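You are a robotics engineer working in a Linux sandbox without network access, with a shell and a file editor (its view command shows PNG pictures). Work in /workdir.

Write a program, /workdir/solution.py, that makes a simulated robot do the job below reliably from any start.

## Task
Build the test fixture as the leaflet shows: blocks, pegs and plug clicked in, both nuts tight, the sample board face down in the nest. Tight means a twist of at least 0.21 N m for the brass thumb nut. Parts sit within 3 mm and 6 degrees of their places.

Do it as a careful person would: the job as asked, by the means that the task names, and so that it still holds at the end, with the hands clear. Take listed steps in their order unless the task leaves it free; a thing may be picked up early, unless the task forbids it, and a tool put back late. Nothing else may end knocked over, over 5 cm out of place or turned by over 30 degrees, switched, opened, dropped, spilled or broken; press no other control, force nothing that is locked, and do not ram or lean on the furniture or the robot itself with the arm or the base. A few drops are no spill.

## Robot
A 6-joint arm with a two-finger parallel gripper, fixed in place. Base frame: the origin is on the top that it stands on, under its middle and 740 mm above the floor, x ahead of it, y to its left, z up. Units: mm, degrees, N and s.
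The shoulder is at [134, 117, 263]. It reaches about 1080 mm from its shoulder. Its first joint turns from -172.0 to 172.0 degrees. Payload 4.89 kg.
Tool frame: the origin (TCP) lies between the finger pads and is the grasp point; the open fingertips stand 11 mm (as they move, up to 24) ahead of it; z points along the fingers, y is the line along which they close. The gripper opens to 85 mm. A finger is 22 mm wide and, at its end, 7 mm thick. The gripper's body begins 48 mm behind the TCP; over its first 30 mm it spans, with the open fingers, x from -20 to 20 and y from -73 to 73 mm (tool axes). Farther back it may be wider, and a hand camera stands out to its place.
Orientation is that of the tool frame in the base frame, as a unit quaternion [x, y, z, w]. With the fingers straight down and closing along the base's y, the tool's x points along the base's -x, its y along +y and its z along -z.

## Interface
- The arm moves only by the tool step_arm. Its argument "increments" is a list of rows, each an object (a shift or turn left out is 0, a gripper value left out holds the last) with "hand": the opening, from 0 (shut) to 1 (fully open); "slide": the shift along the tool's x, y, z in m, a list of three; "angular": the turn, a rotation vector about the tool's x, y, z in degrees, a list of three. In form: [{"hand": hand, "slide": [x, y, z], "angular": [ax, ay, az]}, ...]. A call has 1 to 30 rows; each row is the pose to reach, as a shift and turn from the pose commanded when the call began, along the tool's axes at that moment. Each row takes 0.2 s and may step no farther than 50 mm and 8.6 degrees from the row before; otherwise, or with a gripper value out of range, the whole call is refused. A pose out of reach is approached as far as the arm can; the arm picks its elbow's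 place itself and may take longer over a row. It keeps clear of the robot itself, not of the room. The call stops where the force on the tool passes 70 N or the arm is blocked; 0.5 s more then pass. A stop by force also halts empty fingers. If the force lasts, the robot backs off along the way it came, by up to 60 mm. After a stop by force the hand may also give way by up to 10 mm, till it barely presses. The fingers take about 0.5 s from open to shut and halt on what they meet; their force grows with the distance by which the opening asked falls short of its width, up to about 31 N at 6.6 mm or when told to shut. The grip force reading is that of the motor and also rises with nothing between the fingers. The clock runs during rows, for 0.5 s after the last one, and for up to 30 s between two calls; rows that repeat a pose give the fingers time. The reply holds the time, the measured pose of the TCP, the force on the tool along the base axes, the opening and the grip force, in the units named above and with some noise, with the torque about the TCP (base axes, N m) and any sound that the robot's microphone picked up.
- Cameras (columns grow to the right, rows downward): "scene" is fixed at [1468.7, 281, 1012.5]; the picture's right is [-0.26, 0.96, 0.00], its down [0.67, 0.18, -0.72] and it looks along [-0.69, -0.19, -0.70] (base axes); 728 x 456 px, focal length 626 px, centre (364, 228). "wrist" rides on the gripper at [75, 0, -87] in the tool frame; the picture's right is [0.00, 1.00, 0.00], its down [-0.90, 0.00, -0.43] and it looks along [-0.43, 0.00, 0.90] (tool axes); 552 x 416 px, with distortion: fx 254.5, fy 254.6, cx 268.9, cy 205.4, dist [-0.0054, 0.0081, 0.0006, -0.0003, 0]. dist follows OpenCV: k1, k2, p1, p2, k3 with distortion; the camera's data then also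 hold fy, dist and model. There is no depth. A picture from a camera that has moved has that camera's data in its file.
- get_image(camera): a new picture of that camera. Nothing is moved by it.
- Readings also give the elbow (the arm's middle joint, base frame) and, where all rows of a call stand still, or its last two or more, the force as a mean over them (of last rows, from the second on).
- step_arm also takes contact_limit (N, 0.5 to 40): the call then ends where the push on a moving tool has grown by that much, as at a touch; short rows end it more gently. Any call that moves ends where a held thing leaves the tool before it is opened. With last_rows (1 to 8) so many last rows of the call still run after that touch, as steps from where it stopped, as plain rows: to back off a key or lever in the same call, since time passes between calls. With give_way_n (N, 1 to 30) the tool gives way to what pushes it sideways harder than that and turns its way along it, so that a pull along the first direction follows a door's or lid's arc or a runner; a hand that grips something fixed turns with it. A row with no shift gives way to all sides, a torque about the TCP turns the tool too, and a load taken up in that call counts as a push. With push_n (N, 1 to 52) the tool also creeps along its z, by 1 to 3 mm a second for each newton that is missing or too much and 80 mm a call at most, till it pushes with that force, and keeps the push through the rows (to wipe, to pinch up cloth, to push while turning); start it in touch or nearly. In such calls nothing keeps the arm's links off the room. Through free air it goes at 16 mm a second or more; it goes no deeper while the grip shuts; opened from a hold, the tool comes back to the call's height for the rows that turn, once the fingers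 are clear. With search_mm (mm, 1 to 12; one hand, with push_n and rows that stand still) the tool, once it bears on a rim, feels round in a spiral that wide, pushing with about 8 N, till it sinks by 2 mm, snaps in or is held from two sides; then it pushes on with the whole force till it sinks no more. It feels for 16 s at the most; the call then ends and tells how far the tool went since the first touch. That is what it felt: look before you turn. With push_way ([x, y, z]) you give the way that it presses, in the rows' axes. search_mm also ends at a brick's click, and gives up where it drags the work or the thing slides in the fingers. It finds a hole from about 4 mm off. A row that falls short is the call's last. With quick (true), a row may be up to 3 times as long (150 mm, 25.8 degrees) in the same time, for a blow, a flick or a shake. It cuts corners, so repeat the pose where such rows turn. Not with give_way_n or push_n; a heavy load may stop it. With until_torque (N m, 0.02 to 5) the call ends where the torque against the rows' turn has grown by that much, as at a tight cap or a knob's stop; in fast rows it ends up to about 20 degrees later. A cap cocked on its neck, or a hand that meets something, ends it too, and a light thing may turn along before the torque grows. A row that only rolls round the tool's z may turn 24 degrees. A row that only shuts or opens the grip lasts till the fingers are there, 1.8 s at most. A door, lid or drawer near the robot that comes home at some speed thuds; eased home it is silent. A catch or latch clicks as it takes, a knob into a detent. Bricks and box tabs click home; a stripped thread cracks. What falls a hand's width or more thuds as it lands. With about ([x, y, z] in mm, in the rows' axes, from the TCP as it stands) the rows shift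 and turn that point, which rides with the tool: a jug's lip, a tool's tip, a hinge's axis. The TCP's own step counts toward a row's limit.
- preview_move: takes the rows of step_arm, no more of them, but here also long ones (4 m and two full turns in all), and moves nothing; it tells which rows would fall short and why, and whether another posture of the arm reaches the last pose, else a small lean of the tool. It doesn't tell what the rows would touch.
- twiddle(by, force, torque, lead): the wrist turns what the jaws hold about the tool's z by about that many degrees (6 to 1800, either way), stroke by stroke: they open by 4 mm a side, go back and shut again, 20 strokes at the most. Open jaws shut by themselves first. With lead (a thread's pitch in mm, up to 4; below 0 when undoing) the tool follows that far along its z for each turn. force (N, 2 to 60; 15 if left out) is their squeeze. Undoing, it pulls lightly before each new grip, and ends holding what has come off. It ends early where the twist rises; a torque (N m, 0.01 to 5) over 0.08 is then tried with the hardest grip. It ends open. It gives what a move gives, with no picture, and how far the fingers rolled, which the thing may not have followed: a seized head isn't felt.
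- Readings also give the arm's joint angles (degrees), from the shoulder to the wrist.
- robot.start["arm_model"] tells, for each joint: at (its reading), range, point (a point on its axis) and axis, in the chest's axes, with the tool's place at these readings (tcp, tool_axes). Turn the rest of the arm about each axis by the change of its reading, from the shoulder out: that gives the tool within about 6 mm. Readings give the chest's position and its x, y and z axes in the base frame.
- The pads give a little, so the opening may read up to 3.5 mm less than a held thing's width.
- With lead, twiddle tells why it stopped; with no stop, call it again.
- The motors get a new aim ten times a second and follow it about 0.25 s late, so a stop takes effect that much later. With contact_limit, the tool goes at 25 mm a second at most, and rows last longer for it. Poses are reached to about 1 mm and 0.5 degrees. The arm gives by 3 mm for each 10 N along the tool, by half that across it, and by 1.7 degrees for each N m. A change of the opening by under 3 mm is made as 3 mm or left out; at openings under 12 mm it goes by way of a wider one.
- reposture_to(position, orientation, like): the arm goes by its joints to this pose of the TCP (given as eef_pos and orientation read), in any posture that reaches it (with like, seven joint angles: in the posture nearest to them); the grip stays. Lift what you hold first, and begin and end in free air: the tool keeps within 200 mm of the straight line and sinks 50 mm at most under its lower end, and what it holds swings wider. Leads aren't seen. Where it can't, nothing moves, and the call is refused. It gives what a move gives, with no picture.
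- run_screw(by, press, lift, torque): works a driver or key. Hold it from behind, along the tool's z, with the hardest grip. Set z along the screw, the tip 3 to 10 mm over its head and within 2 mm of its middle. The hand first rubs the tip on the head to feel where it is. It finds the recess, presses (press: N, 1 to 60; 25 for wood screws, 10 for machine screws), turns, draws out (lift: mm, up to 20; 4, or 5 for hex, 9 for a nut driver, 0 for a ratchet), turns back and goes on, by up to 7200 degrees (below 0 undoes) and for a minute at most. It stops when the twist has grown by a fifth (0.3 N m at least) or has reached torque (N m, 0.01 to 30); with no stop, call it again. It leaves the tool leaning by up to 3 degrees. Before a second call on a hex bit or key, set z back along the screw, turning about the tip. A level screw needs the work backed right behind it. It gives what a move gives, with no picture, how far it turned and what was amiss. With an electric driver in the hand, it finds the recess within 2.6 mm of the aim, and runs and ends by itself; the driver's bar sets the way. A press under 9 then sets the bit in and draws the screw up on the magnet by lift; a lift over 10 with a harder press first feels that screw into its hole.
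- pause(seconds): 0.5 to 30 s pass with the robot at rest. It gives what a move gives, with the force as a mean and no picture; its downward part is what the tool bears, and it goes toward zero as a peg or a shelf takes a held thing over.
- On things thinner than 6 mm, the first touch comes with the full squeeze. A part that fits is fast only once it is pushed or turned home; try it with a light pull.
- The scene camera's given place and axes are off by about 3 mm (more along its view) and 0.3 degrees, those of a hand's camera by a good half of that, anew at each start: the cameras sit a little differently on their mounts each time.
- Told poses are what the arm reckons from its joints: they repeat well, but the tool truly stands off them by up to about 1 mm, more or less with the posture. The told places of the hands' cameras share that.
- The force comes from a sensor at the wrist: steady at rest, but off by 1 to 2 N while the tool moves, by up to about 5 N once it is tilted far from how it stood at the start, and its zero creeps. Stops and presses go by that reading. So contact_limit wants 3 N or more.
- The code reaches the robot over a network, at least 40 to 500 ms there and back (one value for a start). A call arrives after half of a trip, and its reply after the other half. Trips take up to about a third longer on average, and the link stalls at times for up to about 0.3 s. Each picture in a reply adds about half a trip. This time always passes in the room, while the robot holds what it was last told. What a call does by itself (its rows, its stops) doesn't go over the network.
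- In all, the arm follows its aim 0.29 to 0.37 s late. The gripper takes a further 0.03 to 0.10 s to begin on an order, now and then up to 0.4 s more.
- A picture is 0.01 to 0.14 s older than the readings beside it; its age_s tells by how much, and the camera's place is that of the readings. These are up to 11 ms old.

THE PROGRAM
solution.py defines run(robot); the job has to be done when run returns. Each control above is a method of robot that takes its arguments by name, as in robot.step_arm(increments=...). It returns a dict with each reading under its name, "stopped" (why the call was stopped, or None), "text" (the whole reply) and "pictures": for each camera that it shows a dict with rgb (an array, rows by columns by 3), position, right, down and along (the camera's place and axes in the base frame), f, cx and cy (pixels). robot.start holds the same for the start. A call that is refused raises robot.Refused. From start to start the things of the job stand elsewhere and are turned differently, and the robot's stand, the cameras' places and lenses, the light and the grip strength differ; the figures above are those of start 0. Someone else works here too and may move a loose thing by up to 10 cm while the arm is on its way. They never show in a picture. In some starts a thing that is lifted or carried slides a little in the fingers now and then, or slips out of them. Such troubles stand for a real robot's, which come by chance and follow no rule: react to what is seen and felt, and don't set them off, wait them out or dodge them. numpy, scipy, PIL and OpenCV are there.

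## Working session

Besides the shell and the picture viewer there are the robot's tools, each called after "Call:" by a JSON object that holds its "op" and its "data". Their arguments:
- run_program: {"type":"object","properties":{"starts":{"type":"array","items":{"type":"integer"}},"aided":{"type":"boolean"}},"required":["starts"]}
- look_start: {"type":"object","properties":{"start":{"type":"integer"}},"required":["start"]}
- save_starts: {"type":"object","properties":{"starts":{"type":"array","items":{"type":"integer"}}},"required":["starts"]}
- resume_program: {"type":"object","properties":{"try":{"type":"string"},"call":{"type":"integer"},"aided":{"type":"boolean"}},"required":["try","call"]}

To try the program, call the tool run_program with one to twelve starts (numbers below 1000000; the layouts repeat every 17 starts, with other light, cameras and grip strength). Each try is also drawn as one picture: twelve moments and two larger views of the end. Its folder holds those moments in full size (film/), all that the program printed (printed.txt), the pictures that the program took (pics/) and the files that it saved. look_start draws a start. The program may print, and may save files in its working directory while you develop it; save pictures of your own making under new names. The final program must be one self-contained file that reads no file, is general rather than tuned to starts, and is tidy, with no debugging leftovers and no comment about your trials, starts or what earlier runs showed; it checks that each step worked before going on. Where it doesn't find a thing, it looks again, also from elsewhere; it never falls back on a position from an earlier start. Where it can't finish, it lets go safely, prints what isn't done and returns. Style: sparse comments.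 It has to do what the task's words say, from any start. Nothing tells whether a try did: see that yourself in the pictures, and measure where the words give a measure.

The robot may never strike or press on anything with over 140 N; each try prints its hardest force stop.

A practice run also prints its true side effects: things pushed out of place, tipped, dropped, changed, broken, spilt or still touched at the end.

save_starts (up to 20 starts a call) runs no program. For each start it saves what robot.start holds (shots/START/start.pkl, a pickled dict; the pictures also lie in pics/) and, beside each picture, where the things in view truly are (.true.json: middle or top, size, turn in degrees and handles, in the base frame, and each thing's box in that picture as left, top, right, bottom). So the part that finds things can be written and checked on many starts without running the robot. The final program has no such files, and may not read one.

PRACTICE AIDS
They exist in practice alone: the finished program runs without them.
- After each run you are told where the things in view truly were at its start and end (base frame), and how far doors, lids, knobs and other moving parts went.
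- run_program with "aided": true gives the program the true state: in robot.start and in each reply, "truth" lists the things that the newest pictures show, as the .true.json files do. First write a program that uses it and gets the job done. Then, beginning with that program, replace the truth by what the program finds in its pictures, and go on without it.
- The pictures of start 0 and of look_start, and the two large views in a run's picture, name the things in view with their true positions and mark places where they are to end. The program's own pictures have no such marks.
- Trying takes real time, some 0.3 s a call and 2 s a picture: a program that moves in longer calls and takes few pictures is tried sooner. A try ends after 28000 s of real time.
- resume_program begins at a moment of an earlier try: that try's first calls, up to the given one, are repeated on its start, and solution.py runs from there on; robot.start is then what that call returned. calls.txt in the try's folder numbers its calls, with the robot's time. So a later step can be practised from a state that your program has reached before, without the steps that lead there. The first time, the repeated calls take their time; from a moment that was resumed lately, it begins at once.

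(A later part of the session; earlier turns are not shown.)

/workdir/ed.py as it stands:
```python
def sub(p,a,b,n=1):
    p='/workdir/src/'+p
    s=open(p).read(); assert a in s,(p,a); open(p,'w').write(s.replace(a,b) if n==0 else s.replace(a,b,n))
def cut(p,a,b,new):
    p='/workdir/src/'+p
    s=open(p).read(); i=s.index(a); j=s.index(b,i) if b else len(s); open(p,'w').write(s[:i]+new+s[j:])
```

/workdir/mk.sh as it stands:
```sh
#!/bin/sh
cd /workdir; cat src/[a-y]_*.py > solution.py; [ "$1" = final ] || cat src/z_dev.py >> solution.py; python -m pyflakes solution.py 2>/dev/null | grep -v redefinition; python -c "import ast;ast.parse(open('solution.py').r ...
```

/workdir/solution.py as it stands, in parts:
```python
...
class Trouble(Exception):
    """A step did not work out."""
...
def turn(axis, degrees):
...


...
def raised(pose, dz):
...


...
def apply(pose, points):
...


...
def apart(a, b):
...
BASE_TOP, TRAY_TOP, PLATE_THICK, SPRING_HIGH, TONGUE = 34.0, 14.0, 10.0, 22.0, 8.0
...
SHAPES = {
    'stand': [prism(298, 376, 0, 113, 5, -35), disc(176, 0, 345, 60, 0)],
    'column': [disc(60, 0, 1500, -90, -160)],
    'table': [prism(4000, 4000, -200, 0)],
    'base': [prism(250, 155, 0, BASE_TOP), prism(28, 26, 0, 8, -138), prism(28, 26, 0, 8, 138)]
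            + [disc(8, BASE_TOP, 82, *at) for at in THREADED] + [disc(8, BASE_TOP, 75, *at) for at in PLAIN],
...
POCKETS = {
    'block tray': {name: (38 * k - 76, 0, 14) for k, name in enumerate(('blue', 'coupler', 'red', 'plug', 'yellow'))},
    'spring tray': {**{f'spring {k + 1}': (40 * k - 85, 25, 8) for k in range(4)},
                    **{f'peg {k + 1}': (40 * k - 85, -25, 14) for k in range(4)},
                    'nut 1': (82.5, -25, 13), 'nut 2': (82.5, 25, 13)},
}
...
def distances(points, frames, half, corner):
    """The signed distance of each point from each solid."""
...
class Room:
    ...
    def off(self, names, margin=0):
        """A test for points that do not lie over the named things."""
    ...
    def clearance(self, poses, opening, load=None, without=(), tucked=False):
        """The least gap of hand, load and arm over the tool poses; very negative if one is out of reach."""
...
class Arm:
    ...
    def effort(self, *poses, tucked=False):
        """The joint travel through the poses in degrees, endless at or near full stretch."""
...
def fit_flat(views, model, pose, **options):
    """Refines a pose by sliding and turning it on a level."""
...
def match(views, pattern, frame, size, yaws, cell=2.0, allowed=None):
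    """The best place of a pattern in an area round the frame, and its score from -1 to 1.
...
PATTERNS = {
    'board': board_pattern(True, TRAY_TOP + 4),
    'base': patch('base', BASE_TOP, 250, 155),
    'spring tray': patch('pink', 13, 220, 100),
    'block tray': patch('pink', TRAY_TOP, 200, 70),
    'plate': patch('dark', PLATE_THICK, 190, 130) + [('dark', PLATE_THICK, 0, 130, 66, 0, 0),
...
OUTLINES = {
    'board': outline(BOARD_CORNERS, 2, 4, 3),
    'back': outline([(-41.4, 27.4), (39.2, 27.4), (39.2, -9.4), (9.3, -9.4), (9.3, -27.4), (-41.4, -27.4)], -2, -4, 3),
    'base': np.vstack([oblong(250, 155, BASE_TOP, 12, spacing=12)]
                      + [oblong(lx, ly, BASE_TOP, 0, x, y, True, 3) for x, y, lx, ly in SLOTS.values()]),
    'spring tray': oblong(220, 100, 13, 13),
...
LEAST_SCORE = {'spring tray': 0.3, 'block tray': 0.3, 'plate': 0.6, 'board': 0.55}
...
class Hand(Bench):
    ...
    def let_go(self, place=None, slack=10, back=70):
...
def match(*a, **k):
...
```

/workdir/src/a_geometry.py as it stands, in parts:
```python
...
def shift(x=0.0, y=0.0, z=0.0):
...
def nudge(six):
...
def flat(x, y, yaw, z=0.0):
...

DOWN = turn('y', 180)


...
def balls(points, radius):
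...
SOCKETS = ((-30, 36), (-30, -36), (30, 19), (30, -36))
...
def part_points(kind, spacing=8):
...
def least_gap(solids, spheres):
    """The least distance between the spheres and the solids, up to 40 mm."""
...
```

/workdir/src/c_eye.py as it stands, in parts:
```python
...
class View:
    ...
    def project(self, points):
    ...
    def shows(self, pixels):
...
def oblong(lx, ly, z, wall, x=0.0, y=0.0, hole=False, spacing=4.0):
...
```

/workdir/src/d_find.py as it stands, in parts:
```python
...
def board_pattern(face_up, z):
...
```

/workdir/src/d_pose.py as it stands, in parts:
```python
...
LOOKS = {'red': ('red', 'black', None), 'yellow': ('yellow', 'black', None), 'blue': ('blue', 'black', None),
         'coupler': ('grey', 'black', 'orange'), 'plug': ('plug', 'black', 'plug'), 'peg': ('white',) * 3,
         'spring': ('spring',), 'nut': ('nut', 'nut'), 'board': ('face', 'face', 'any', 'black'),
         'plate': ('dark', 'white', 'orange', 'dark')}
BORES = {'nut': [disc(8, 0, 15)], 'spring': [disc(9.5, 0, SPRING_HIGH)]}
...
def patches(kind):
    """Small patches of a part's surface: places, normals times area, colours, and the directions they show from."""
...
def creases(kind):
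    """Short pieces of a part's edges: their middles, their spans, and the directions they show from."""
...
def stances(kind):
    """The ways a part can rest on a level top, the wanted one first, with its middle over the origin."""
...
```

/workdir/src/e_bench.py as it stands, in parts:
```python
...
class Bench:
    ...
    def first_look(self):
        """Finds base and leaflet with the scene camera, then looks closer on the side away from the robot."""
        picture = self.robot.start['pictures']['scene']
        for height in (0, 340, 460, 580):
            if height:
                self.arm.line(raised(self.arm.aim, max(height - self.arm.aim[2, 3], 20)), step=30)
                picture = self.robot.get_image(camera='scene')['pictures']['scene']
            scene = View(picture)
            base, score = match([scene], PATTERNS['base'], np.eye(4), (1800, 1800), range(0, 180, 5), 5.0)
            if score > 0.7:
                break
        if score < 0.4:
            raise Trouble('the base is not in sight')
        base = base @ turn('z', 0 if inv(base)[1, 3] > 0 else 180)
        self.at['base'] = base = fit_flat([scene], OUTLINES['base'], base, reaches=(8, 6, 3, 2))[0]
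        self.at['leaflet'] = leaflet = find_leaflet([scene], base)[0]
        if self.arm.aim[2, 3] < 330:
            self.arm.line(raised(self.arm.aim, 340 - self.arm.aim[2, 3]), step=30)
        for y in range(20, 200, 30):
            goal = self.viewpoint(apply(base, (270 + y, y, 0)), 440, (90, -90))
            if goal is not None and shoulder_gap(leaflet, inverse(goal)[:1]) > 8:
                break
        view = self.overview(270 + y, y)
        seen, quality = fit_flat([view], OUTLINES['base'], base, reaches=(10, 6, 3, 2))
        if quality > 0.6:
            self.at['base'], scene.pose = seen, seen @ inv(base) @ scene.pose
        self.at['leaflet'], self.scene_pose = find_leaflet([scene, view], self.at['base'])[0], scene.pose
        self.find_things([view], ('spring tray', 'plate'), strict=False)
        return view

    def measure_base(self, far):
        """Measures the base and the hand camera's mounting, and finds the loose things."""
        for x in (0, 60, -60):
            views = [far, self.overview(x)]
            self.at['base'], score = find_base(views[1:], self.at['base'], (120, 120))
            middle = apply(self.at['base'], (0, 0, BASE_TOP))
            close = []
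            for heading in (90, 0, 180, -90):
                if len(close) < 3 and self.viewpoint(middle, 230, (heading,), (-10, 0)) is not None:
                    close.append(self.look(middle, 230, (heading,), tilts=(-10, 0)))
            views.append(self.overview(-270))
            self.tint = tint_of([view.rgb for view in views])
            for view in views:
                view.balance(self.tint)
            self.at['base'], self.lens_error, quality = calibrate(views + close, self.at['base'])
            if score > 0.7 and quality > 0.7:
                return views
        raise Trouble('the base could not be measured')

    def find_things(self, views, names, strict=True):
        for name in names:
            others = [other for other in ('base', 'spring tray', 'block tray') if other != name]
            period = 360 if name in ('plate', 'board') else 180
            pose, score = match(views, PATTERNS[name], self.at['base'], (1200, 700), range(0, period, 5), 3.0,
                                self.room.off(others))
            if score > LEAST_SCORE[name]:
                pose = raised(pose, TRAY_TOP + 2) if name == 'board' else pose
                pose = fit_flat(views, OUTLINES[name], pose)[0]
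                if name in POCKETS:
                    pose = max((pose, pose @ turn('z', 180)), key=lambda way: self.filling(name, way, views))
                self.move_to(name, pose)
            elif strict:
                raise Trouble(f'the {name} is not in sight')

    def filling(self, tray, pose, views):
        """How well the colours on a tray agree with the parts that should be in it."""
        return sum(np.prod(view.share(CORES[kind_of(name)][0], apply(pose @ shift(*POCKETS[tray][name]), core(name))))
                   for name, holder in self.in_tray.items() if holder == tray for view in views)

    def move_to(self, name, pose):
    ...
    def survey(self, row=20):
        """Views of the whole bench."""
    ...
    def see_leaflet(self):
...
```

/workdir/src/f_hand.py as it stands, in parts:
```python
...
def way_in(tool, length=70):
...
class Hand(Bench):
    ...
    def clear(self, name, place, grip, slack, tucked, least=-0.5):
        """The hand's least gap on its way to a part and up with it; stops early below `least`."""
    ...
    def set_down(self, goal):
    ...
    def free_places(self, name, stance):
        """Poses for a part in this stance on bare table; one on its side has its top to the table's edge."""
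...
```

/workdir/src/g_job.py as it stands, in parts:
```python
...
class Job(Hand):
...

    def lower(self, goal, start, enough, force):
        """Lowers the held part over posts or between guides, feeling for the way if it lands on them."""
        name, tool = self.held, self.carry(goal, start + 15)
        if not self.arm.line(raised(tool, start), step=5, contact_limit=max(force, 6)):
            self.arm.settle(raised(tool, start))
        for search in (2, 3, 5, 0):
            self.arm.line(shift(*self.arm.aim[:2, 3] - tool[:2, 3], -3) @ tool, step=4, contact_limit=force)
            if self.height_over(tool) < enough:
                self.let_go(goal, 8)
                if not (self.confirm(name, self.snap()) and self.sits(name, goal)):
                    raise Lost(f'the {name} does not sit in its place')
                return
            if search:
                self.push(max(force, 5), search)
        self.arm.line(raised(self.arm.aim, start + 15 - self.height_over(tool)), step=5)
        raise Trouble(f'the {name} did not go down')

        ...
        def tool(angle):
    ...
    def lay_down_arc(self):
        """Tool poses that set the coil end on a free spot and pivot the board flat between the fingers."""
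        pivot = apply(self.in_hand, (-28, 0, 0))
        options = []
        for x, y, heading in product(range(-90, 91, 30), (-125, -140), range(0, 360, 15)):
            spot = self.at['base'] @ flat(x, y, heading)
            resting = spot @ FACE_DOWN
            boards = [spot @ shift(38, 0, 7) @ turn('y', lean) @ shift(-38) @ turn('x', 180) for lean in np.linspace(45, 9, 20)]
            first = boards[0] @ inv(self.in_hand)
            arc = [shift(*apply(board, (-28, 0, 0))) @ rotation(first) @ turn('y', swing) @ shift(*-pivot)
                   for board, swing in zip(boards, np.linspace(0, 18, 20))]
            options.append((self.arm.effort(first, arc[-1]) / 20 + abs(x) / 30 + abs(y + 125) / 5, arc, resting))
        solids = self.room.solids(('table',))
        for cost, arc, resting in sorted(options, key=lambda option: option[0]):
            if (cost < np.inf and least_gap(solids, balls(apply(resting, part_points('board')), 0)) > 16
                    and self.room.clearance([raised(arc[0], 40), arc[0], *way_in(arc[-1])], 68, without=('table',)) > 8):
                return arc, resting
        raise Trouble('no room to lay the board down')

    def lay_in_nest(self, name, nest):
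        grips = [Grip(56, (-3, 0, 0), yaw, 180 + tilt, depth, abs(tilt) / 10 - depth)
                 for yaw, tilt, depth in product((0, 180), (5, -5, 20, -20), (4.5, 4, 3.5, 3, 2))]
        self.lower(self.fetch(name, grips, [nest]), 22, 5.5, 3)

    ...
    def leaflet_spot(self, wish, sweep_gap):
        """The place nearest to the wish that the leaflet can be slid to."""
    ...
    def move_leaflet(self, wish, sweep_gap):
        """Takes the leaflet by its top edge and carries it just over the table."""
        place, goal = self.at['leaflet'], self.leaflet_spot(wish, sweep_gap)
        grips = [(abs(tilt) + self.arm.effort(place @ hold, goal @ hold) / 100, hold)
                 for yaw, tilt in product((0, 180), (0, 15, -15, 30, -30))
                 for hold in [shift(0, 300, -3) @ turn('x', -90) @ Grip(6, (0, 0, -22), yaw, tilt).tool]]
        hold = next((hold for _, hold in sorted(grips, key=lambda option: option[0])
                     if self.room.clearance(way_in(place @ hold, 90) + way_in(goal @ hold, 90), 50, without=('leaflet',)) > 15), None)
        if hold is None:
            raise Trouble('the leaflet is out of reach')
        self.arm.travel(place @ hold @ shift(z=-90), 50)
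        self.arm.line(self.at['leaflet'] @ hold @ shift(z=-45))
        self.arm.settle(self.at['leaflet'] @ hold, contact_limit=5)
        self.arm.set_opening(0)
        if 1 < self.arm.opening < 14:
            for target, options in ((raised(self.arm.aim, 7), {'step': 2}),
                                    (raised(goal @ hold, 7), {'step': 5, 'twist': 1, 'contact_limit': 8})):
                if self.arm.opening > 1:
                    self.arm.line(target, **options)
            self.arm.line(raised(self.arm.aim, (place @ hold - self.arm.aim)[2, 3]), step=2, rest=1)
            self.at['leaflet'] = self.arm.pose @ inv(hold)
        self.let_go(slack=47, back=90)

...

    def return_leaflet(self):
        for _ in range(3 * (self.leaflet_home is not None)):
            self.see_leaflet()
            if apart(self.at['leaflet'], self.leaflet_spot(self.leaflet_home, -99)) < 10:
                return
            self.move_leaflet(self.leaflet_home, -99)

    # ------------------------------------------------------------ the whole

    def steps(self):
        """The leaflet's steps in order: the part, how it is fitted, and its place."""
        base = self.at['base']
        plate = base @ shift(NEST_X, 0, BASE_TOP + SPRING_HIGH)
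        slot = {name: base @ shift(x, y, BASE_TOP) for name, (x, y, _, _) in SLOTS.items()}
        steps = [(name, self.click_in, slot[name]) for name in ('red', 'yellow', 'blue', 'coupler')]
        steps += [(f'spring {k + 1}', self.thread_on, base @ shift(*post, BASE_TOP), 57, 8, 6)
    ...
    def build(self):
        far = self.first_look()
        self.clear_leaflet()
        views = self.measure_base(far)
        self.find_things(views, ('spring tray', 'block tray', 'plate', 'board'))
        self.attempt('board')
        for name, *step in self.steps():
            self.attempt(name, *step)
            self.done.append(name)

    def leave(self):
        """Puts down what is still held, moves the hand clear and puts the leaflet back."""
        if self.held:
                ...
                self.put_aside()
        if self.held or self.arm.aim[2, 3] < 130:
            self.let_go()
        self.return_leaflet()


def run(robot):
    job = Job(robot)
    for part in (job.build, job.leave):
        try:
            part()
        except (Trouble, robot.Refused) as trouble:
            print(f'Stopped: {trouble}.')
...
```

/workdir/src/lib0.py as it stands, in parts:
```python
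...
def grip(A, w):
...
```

```bash
cd /workdir && python - <<'E'
from ed import *
sub('g_job.py','''    def lower(self, goal, start, enough, force):''','''    def lower(self, goal, start, enough, force, searches=(0, 2, 3, 5, 0)):''')
sub('g_job.py','''        for search in (2, 3, 5, 0):''','''        for search in searches:''')
sub('g_job.py','''[nest]), 22, 5.5, 3)''','''[nest]), 22, 5.5, 3, (2, 3, 5, 0))''')
cut('e_bench.py','    def find_things(self','    def filling','''    def find_things(self, views, names):
        """Notes where trays, plate and board are; returns the names of those that the views do not show."""
        missing = []
        for name in names:
            others = [other for other in ('base', 'spring tray', 'block tray') if other != name]
            period = 360 if name in ('plate', 'board') else 180
            pose, score = match(views, PATTERNS[name], self.at['base'], (1200, 700), range(0, period, 5), 3.0,
                                self.room.off(others))
            if score > LEAST_SCORE[name]:
                pose = raised(pose, TRAY_TOP + 2) if name == 'board' else pose
                pose = fit_flat(views, OUTLINES[name], pose)[0]
                if name in POCKETS:
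                    pose = max((pose, pose @ turn('z', 180)), key=lambda way: self.filling(name, way, views))
                self.move_to(name, pose)
            else:
                missing.append(name)
        return missing

    def find_kit(self, views):
        missing = self.find_things(views, ('spring tray', 'block tray', 'plate', 'board'))
        for row in (20, -90, 110):
            if missing:
                missing = self.find_things(self.survey(row), missing)
        if missing:
            raise Trouble(f'the {missing[0]} is not in sight')

''')
sub('e_bench.py',', strict=False)',')',0)
sub('e_bench.py','''"""Measures the base and the hand camera's mounting, and finds the loose things."""''','''"""Measures the base and the hand camera's mounting; returns views of the whole bench."""''')
sub('g_job.py','''        views = self.measure_base(far)
        self.find_things(views, ('spring tray', 'block tray', 'plate', 'board'))
''','''        self.find_kit(self.measure_base(far))
''')
cut('g_job.py','    def return_leaflet','    # ------------------------------------------------------------ the whole','''    def return_leaflet(self):
        for _ in range(4):
            self.see_leaflet()
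            if apart(self.at['leaflet'], self.leaflet_spot(self.leaflet_home, -np.inf)) < 10:
                return
            self.move_leaflet(self.leaflet_home, -np.inf)
        raise Trouble('the leaflet may not be back in its place')

''')
sub('g_job.py','''        if self.held or self.arm.aim[2, 3] < 130:
            self.let_go()
        self.return_leaflet()
''','''        if self.held or self.arm.aim[2, 3] < 190:
            self.let_go()
        if self.leaflet_home is not None:
            self.return_leaflet()
''')
sub('g_job.py','''        except (Trouble, robot.Refused) as trouble:''','''        except Exception as trouble:''')
E
./mk.sh final; python - <<'E'
import ast,re,collections
s=open('/workdir/solution.py').read(); t=ast.parse(s)
names=set()
for n in ast.walk(t):
    if isinstance(n,(ast.FunctionDef,ast.ClassDef)): names.add(n.name)
for n in t.body:
    if isinstance(n,ast.Assign):
        for x in n.targets:
            for y in ast.walk(x):
                if isinstance(y,ast.Name): names.add(y.id)
for n in ast.walk(t):
    if isinstance(n,ast.Attribute) and isinstance(n.ctx,ast.Store): names.add(n.attr)
for nm in sorted(names):
    if len(re.findall(r'\b'+nm+r'\b',s))<2: print('unused',nm)
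print(max(len(l) for l in s.split('\n')), sum(len(l)>125 for l in s.split('\n')), len(s.split('\n')))
for i,l in enumerate(s.split('\n')):
    if len(l)>124: print(i+1,len(l),l.strip()[:150])
E
```

```text
134 7 1773
572 125 pixels = self.project(apply(self.plate, oblong(170, 116, PLATE_THICK, 0)[:, :3])) if self.plate is not None else None
741 126 pattern = [(colour, z, -1, 104, 76, 0, 0), (colour, z, 1.5, 51, 56, -16.3, 0), (colour, z, 1.5, 33, 39, 25.6, 8.5 * side)]
882 132 for x, y, z0, z1, lx, ly, round_ in [solid for solid, colour in zip(SHAPES[kind], LOOKS[kind]) if colour] + BORES.get(kind, []):
897 128 return np.array([distances((places[:, None] + ray).reshape(-1, 3), *solids).min(axis=0).reshape(len(places), -1).min(axis=1)
1195 128 patterns = [PATTERNS[name]] + [board_pattern(up, z) for up in (True, False) for z in (6, 36, 76) if name == 'board']
1274 129 return tool[2, 2] < -0.45 and abs(tool[2, 1]) < 0.6 and (hand[:, :3] @ tool[2, :3] + tool[2, 3] - hand[:, 3]).min() > 0.7
1597 128 boards = [spot @ shift(38, 0, 7) @ turn('y', lean) @ shift(-38) @ turn('x', 180) for lean in np.linspace(45, 9, 20)]
1643 134 if self.room.clearance(way_in(place @ hold, 90) + way_in(goal @ hold, 90), 50, without=('leaflet',)) > 15), None)
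```

```bash
cd /workdir && python - <<'E'
from ed import *
sub('c_eye.py','''        pixels = self.project(apply(self.plate, oblong(170, 116, PLATE_THICK, 0)[:, :3])) if self.plate is not None else None
        if pixels is None or self.shows(pixels).sum() < 25:
            return 1
''','''        if self.plate is None:
            return 1
        pixels = self.project(apply(self.plate, oblong(170, 116, PLATE_THICK, 0)[:, :3]))
        if self.shows(pixels).sum() < 25:
            return 1
''')
sub('d_find.py','''(colour, z, 1.5, 51, 56, -16.3, 0), (colour, z, 1.5, 33''','''(colour, z, 1.5, 51, 56, -16.3, 0),
               (colour, z, 1.5, 33''')
sub('d_pose.py','''    for x, y, z0, z1, lx, ly, round_ in [solid for solid, colour in zip(SHAPES[kind], LOOKS[kind]) if colour] + BORES.get(kind, []):
''','''    solids = [solid for solid, colour in zip(SHAPES[kind], LOOKS[kind]) if colour]
    for x, y, z0, z1, lx, ly, round_ in solids + BORES.get(kind, []):
''')
sub('d_pose.py','''    return np.array([distances((places[:, None] + ray).reshape(-1, 3), *solids).min(axis=0).reshape(len(places), -1).min(axis=1)
                     for ray in rays]) > -0.1
''','''    gaps = np.array([distances((places[:, None] + ray).reshape(-1, 3), *solids).min(axis=0) for ray in rays])
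    return gaps.reshape(len(rays), len(places), -1).min(axis=2) > -0.1
''')
sub('e_bench.py','''            patterns = [PATTERNS[name]] + [board_pattern(up, z) for up in (True, False) for z in (6, 36, 76) if name == 'board']
''','''            patterns = [PATTERNS[name]]
            if name == 'board':
                patterns += [board_pattern(up, z) for up in (True, False) for z in (6, 36, 76)]
''')
sub('f_hand.py','''        return tool[2, 2] < -0.45 and abs(tool[2, 1]) < 0.6 and (hand[:, :3] @ tool[2, :3] + tool[2, 3] - hand[:, 3]).min() > 0.7
''','''        return (tool[2, 2] < -0.45 and abs(tool[2, 1]) < 0.6
                and (hand[:, :3] @ tool[2, :3] + tool[2, 3] - hand[:, 3]).min() > 0.7)
''')
sub('g_job.py','''turn('x', 180) for lean in np.linspace(45, 9, 20)]''','''turn('x', 180)
                      for lean in np.linspace(45, 9, 20)]''')
sub('g_job.py','''        hold = next((hold for _, hold in sorted(grips, key=lambda option: option[0])
                     if self.room.clearance(way_in(place @ hold, 90) + way_in(goal @ hold, 90), 50, without=('leaflet',)) > 15), None)
        if hold is None:
            raise Trouble('the leaflet is out of reach')
''','''        for _, hold in sorted(grips, key=lambda option: option[0]):
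            if self.room.clearance(way_in(place @ hold, 90) + way_in(goal @ hold, 90), 50, without=('leaflet',)) > 15:
                break
        else:
            raise Trouble('the leaflet is out of reach')
''')
E
./mk.sh final; awk 'length>120{print FNR": "length": "$0}' solution.py | cut -c1-170
```

```text
186: 121:     return np.vstack([balls(np.linspace(*corners[k:k + 2], 9), radius) for k, radius in enumerate((62, 70, 58, 56, 54))])
328: 124:             least = min(least, least_gap(for_hand, placed), least_gap(for_arm, arm[1:]), own.min() + (-9 if tucked else 14))
922: 121:     """For each pose: the picture area where the part's colours are right less that where they are wrong, and the sum."""
937: 121:                 area[:, these] *= np.clip(poses[:, 2, :3] @ normals[these].T / norm(normals[these], axis=1) * 2, 0.05, 1)
986: 124:     resting = [flat(*point[:2], yaw, floor) @ way for floor in floors for way in stances(kind) for yaw in range(0, 360, 15)]
989: 124:     spins = np.array([nudge(np.r_[0, 0, 0, spin]) for spin in Rotation.random(500, random_state=0).as_rotvec(degrees=True)])
1335: 122:         for _, grip, tucked in sorted((option for option in options if option[0] < np.inf), key=lambda option: option[0]):
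1431: 124:         places = sorted(self.free_places(name, stance), key=lambda place: self.arm.effort(place @ grip.tool, tucked=tucked))
1432: 122:         self.set_down(next((place for place in places if self.clear(name, place, grip, 10, tucked) > 0), self.taken_from))
1613: 121:                     and self.room.clearance([raised(arc[0], 40), arc[0], *way_in(arc[-1])], 68, without=('table',)) > 8):
1700: 123:         steps += [(f'peg {k + 1}', self.click_in, plate @ shift(*socket, PLATE_THICK)) for k, socket in enumerate(SOCKETS)]
1780: 124:     missing = [name for name in (*POCKETS['block tray'], *POCKETS['spring tray'], 'plate', 'board') if name not in job.done]
```

```bash
cd /workdir && python - <<'E'
from ed import *
sub('a_geometry.py','''    return np.vstack([balls(np.linspace(*corners[k:k + 2], 9), radius) for k, radius in enumerate((62, 70, 58, 56, 54))])
''','''    radii = (62, 70, 58, 56, 54)
    return np.vstack([balls(np.linspace(*corners[k:k + 2], 9), radius) for k, radius in enumerate(radii)])
''')
sub('a_geometry.py','''            least = min(least, least_gap(for_hand, placed), least_gap(for_arm, arm[1:]), own.min() + (-9 if tucked else 14))
''','''            least = min(least, least_gap(for_hand, placed), least_gap(for_arm, arm[1:]),
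                        own.min() + (-9 if tucked else 14))
''')
sub('d_pose.py','''the picture area where the part's colours are right less that where they are wrong, and the sum."""''','''the picture area of the part with the right colours less that with wrong ones, and the sum."""''')
sub('d_pose.py','''                area[:, these] *= np.clip(poses[:, 2, :3] @ normals[these].T / norm(normals[these], axis=1) * 2, 0.05, 1)
''','''                upward = poses[:, 2, :3] @ normals[these].T / norm(normals[these], axis=1)
                area[:, these] *= np.clip(2 * upward, 0.05, 1)
''')
sub('d_pose.py','''    resting = [flat(*point[:2], yaw, floor) @ way for floor in floors for way in stances(kind) for yaw in range(0, 360, 15)]
''','''    resting = [flat(*point[:2], yaw, floor) @ way
               for floor, way, yaw in product(floors, stances(kind), range(0, 360, 15))]
''')
sub('d_pose.py','''    spins = np.array([nudge(np.r_[0, 0, 0, spin]) for spin in Rotation.random(500, random_state=0).as_rotvec(degrees=True)])
''','''    spins = np.tile(np.eye(4), (500, 1, 1))
    spins[:, :3, :3] = Rotation.random(500, random_state=0).as_matrix()
''')
sub('f_hand.py','''        for _, grip, tucked in sorted((option for option in options if option[0] < np.inf), key=lambda option: option[0]):
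''','''        for _, grip, tucked in cheapest(options):
''')
sub('f_hand.py','''        places = sorted(self.free_places(name, stance), key=lambda place: self.arm.effort(place @ grip.tool, tucked=tucked))
        self.set_down(next((place for place in places if self.clear(name, place, grip, 10, tucked) > 0), self.taken_from))
''','''        places = [(self.arm.effort(at @ grip.tool, tucked=tucked), at) for at in self.free_places(name, stance)]
        free = (at for _, at in cheapest(places) if self.clear(name, at, grip, 10, tucked) > 0)
        self.set_down(next(free, self.taken_from))
''')
sub('a_geometry.py','''DOWN = turn('y', 180)
''','''def cheapest(options):
    """The options (cost, ...) that can be had at all, in the order of their cost."""
    return sorted((option for option in options if option[0] < np.inf), key=lambda option: option[0])


DOWN = turn('y', 180)
''')
sub('g_job.py','''        for cost, arc, resting in sorted(options, key=lambda option: option[0]):
            if (cost < np.inf and least_gap(solids, balls(apply(resting, part_points('board')), 0)) > 16
                    and self.room.clearance([raised(arc[0], 40), arc[0], *way_in(arc[-1])], 68, without=('table',)) > 8):
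''','''        for _, arc, resting in cheapest(options):
            way = [raised(arc[0], 40), arc[0], *way_in(arc[-1])]
            if (least_gap(solids, balls(apply(resting, part_points('board')), 0)) > 16
                    and self.room.clearance(way, 68, without=('table',)) > 8):
''')
sub('g_job.py','''self.click_in, plate @ shift(*socket, PLATE_THICK)) for k, socket in enumerate(SOCKETS)]''','''self.click_in, plate @ shift(*socket, PLATE_THICK))
                  for k, socket in enumerate(SOCKETS)]''')
sub('g_job.py','''    missing = [name for name in (*POCKETS['block tray'], *POCKETS['spring tray'], 'plate', 'board') if name not in job.done]
''','''    parts = (*POCKETS['block tray'], *POCKETS['spring tray'], 'plate', 'board')
    missing = [name for name in parts if name not in job.done]
''')
sub('g_job.py','''    for part in (job.build, job.leave):
        try:
            part()
''','''    for stage in (job.build, job.leave):
        try:
            stage()
''')
E
./mk.sh final; awk 'length>120{print FNR": "length": "$0}' solution.py | cut -c1-170; tail -22 solution.py; grep -n "sorted(.*option" solution.py; python -c "
import numpy as np, solution as s
print(s.patches('peg')[3].shape, s.creases('nut')[2].shape, s.creases('nut')[2].mean())
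import importlib.util,subprocess
subprocess.run('cat src_bak35/[a-y]_*.py > /tmp/old.py',shell=True)
sp=importlib.util.spec_from_file_location('old','/tmp/old.py'); o=importlib.util.module_from_spec(sp); sp.loader.exec_module(o)
for k in ('peg','nut','board','red'): print(k,(o.patches(k)[3]==s.patches(k)[3]).all(),(o.creases(k)[2]==s.creases(k)[2]).all())
"
```

```text
    def leave(self):
        """Puts down what is still held, moves the hand clear and puts the leaflet back."""
        if self.held:
            with suppress(Trouble):
                self.put_aside()
        if self.held or self.arm.aim[2, 3] < 190:
            self.let_go()
        if self.leaflet_home is not None:
            self.return_leaflet()


def run(robot):
    job = Job(robot)
    for stage in (job.build, job.leave):
        try:
            stage()
        except Exception as trouble:
            print(f'Stopped: {trouble}.')
    parts = (*POCKETS['block tray'], *POCKETS['spring tray'], 'plate', 'board')
    missing = [name for name in parts if name not in job.done]
    print('Not fitted: ' + ', '.join(missing) if missing else 'The fixture is built.')
97:    return sorted((option for option in options if option[0] < np.inf), key=lambda option: option[0])
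1662:        for _, hold in sorted(grips, key=lambda option: option[0]):
(218, 268) (218, 128) 0.6396215596330275
peg True True
nut True True
board True True
red True True
```

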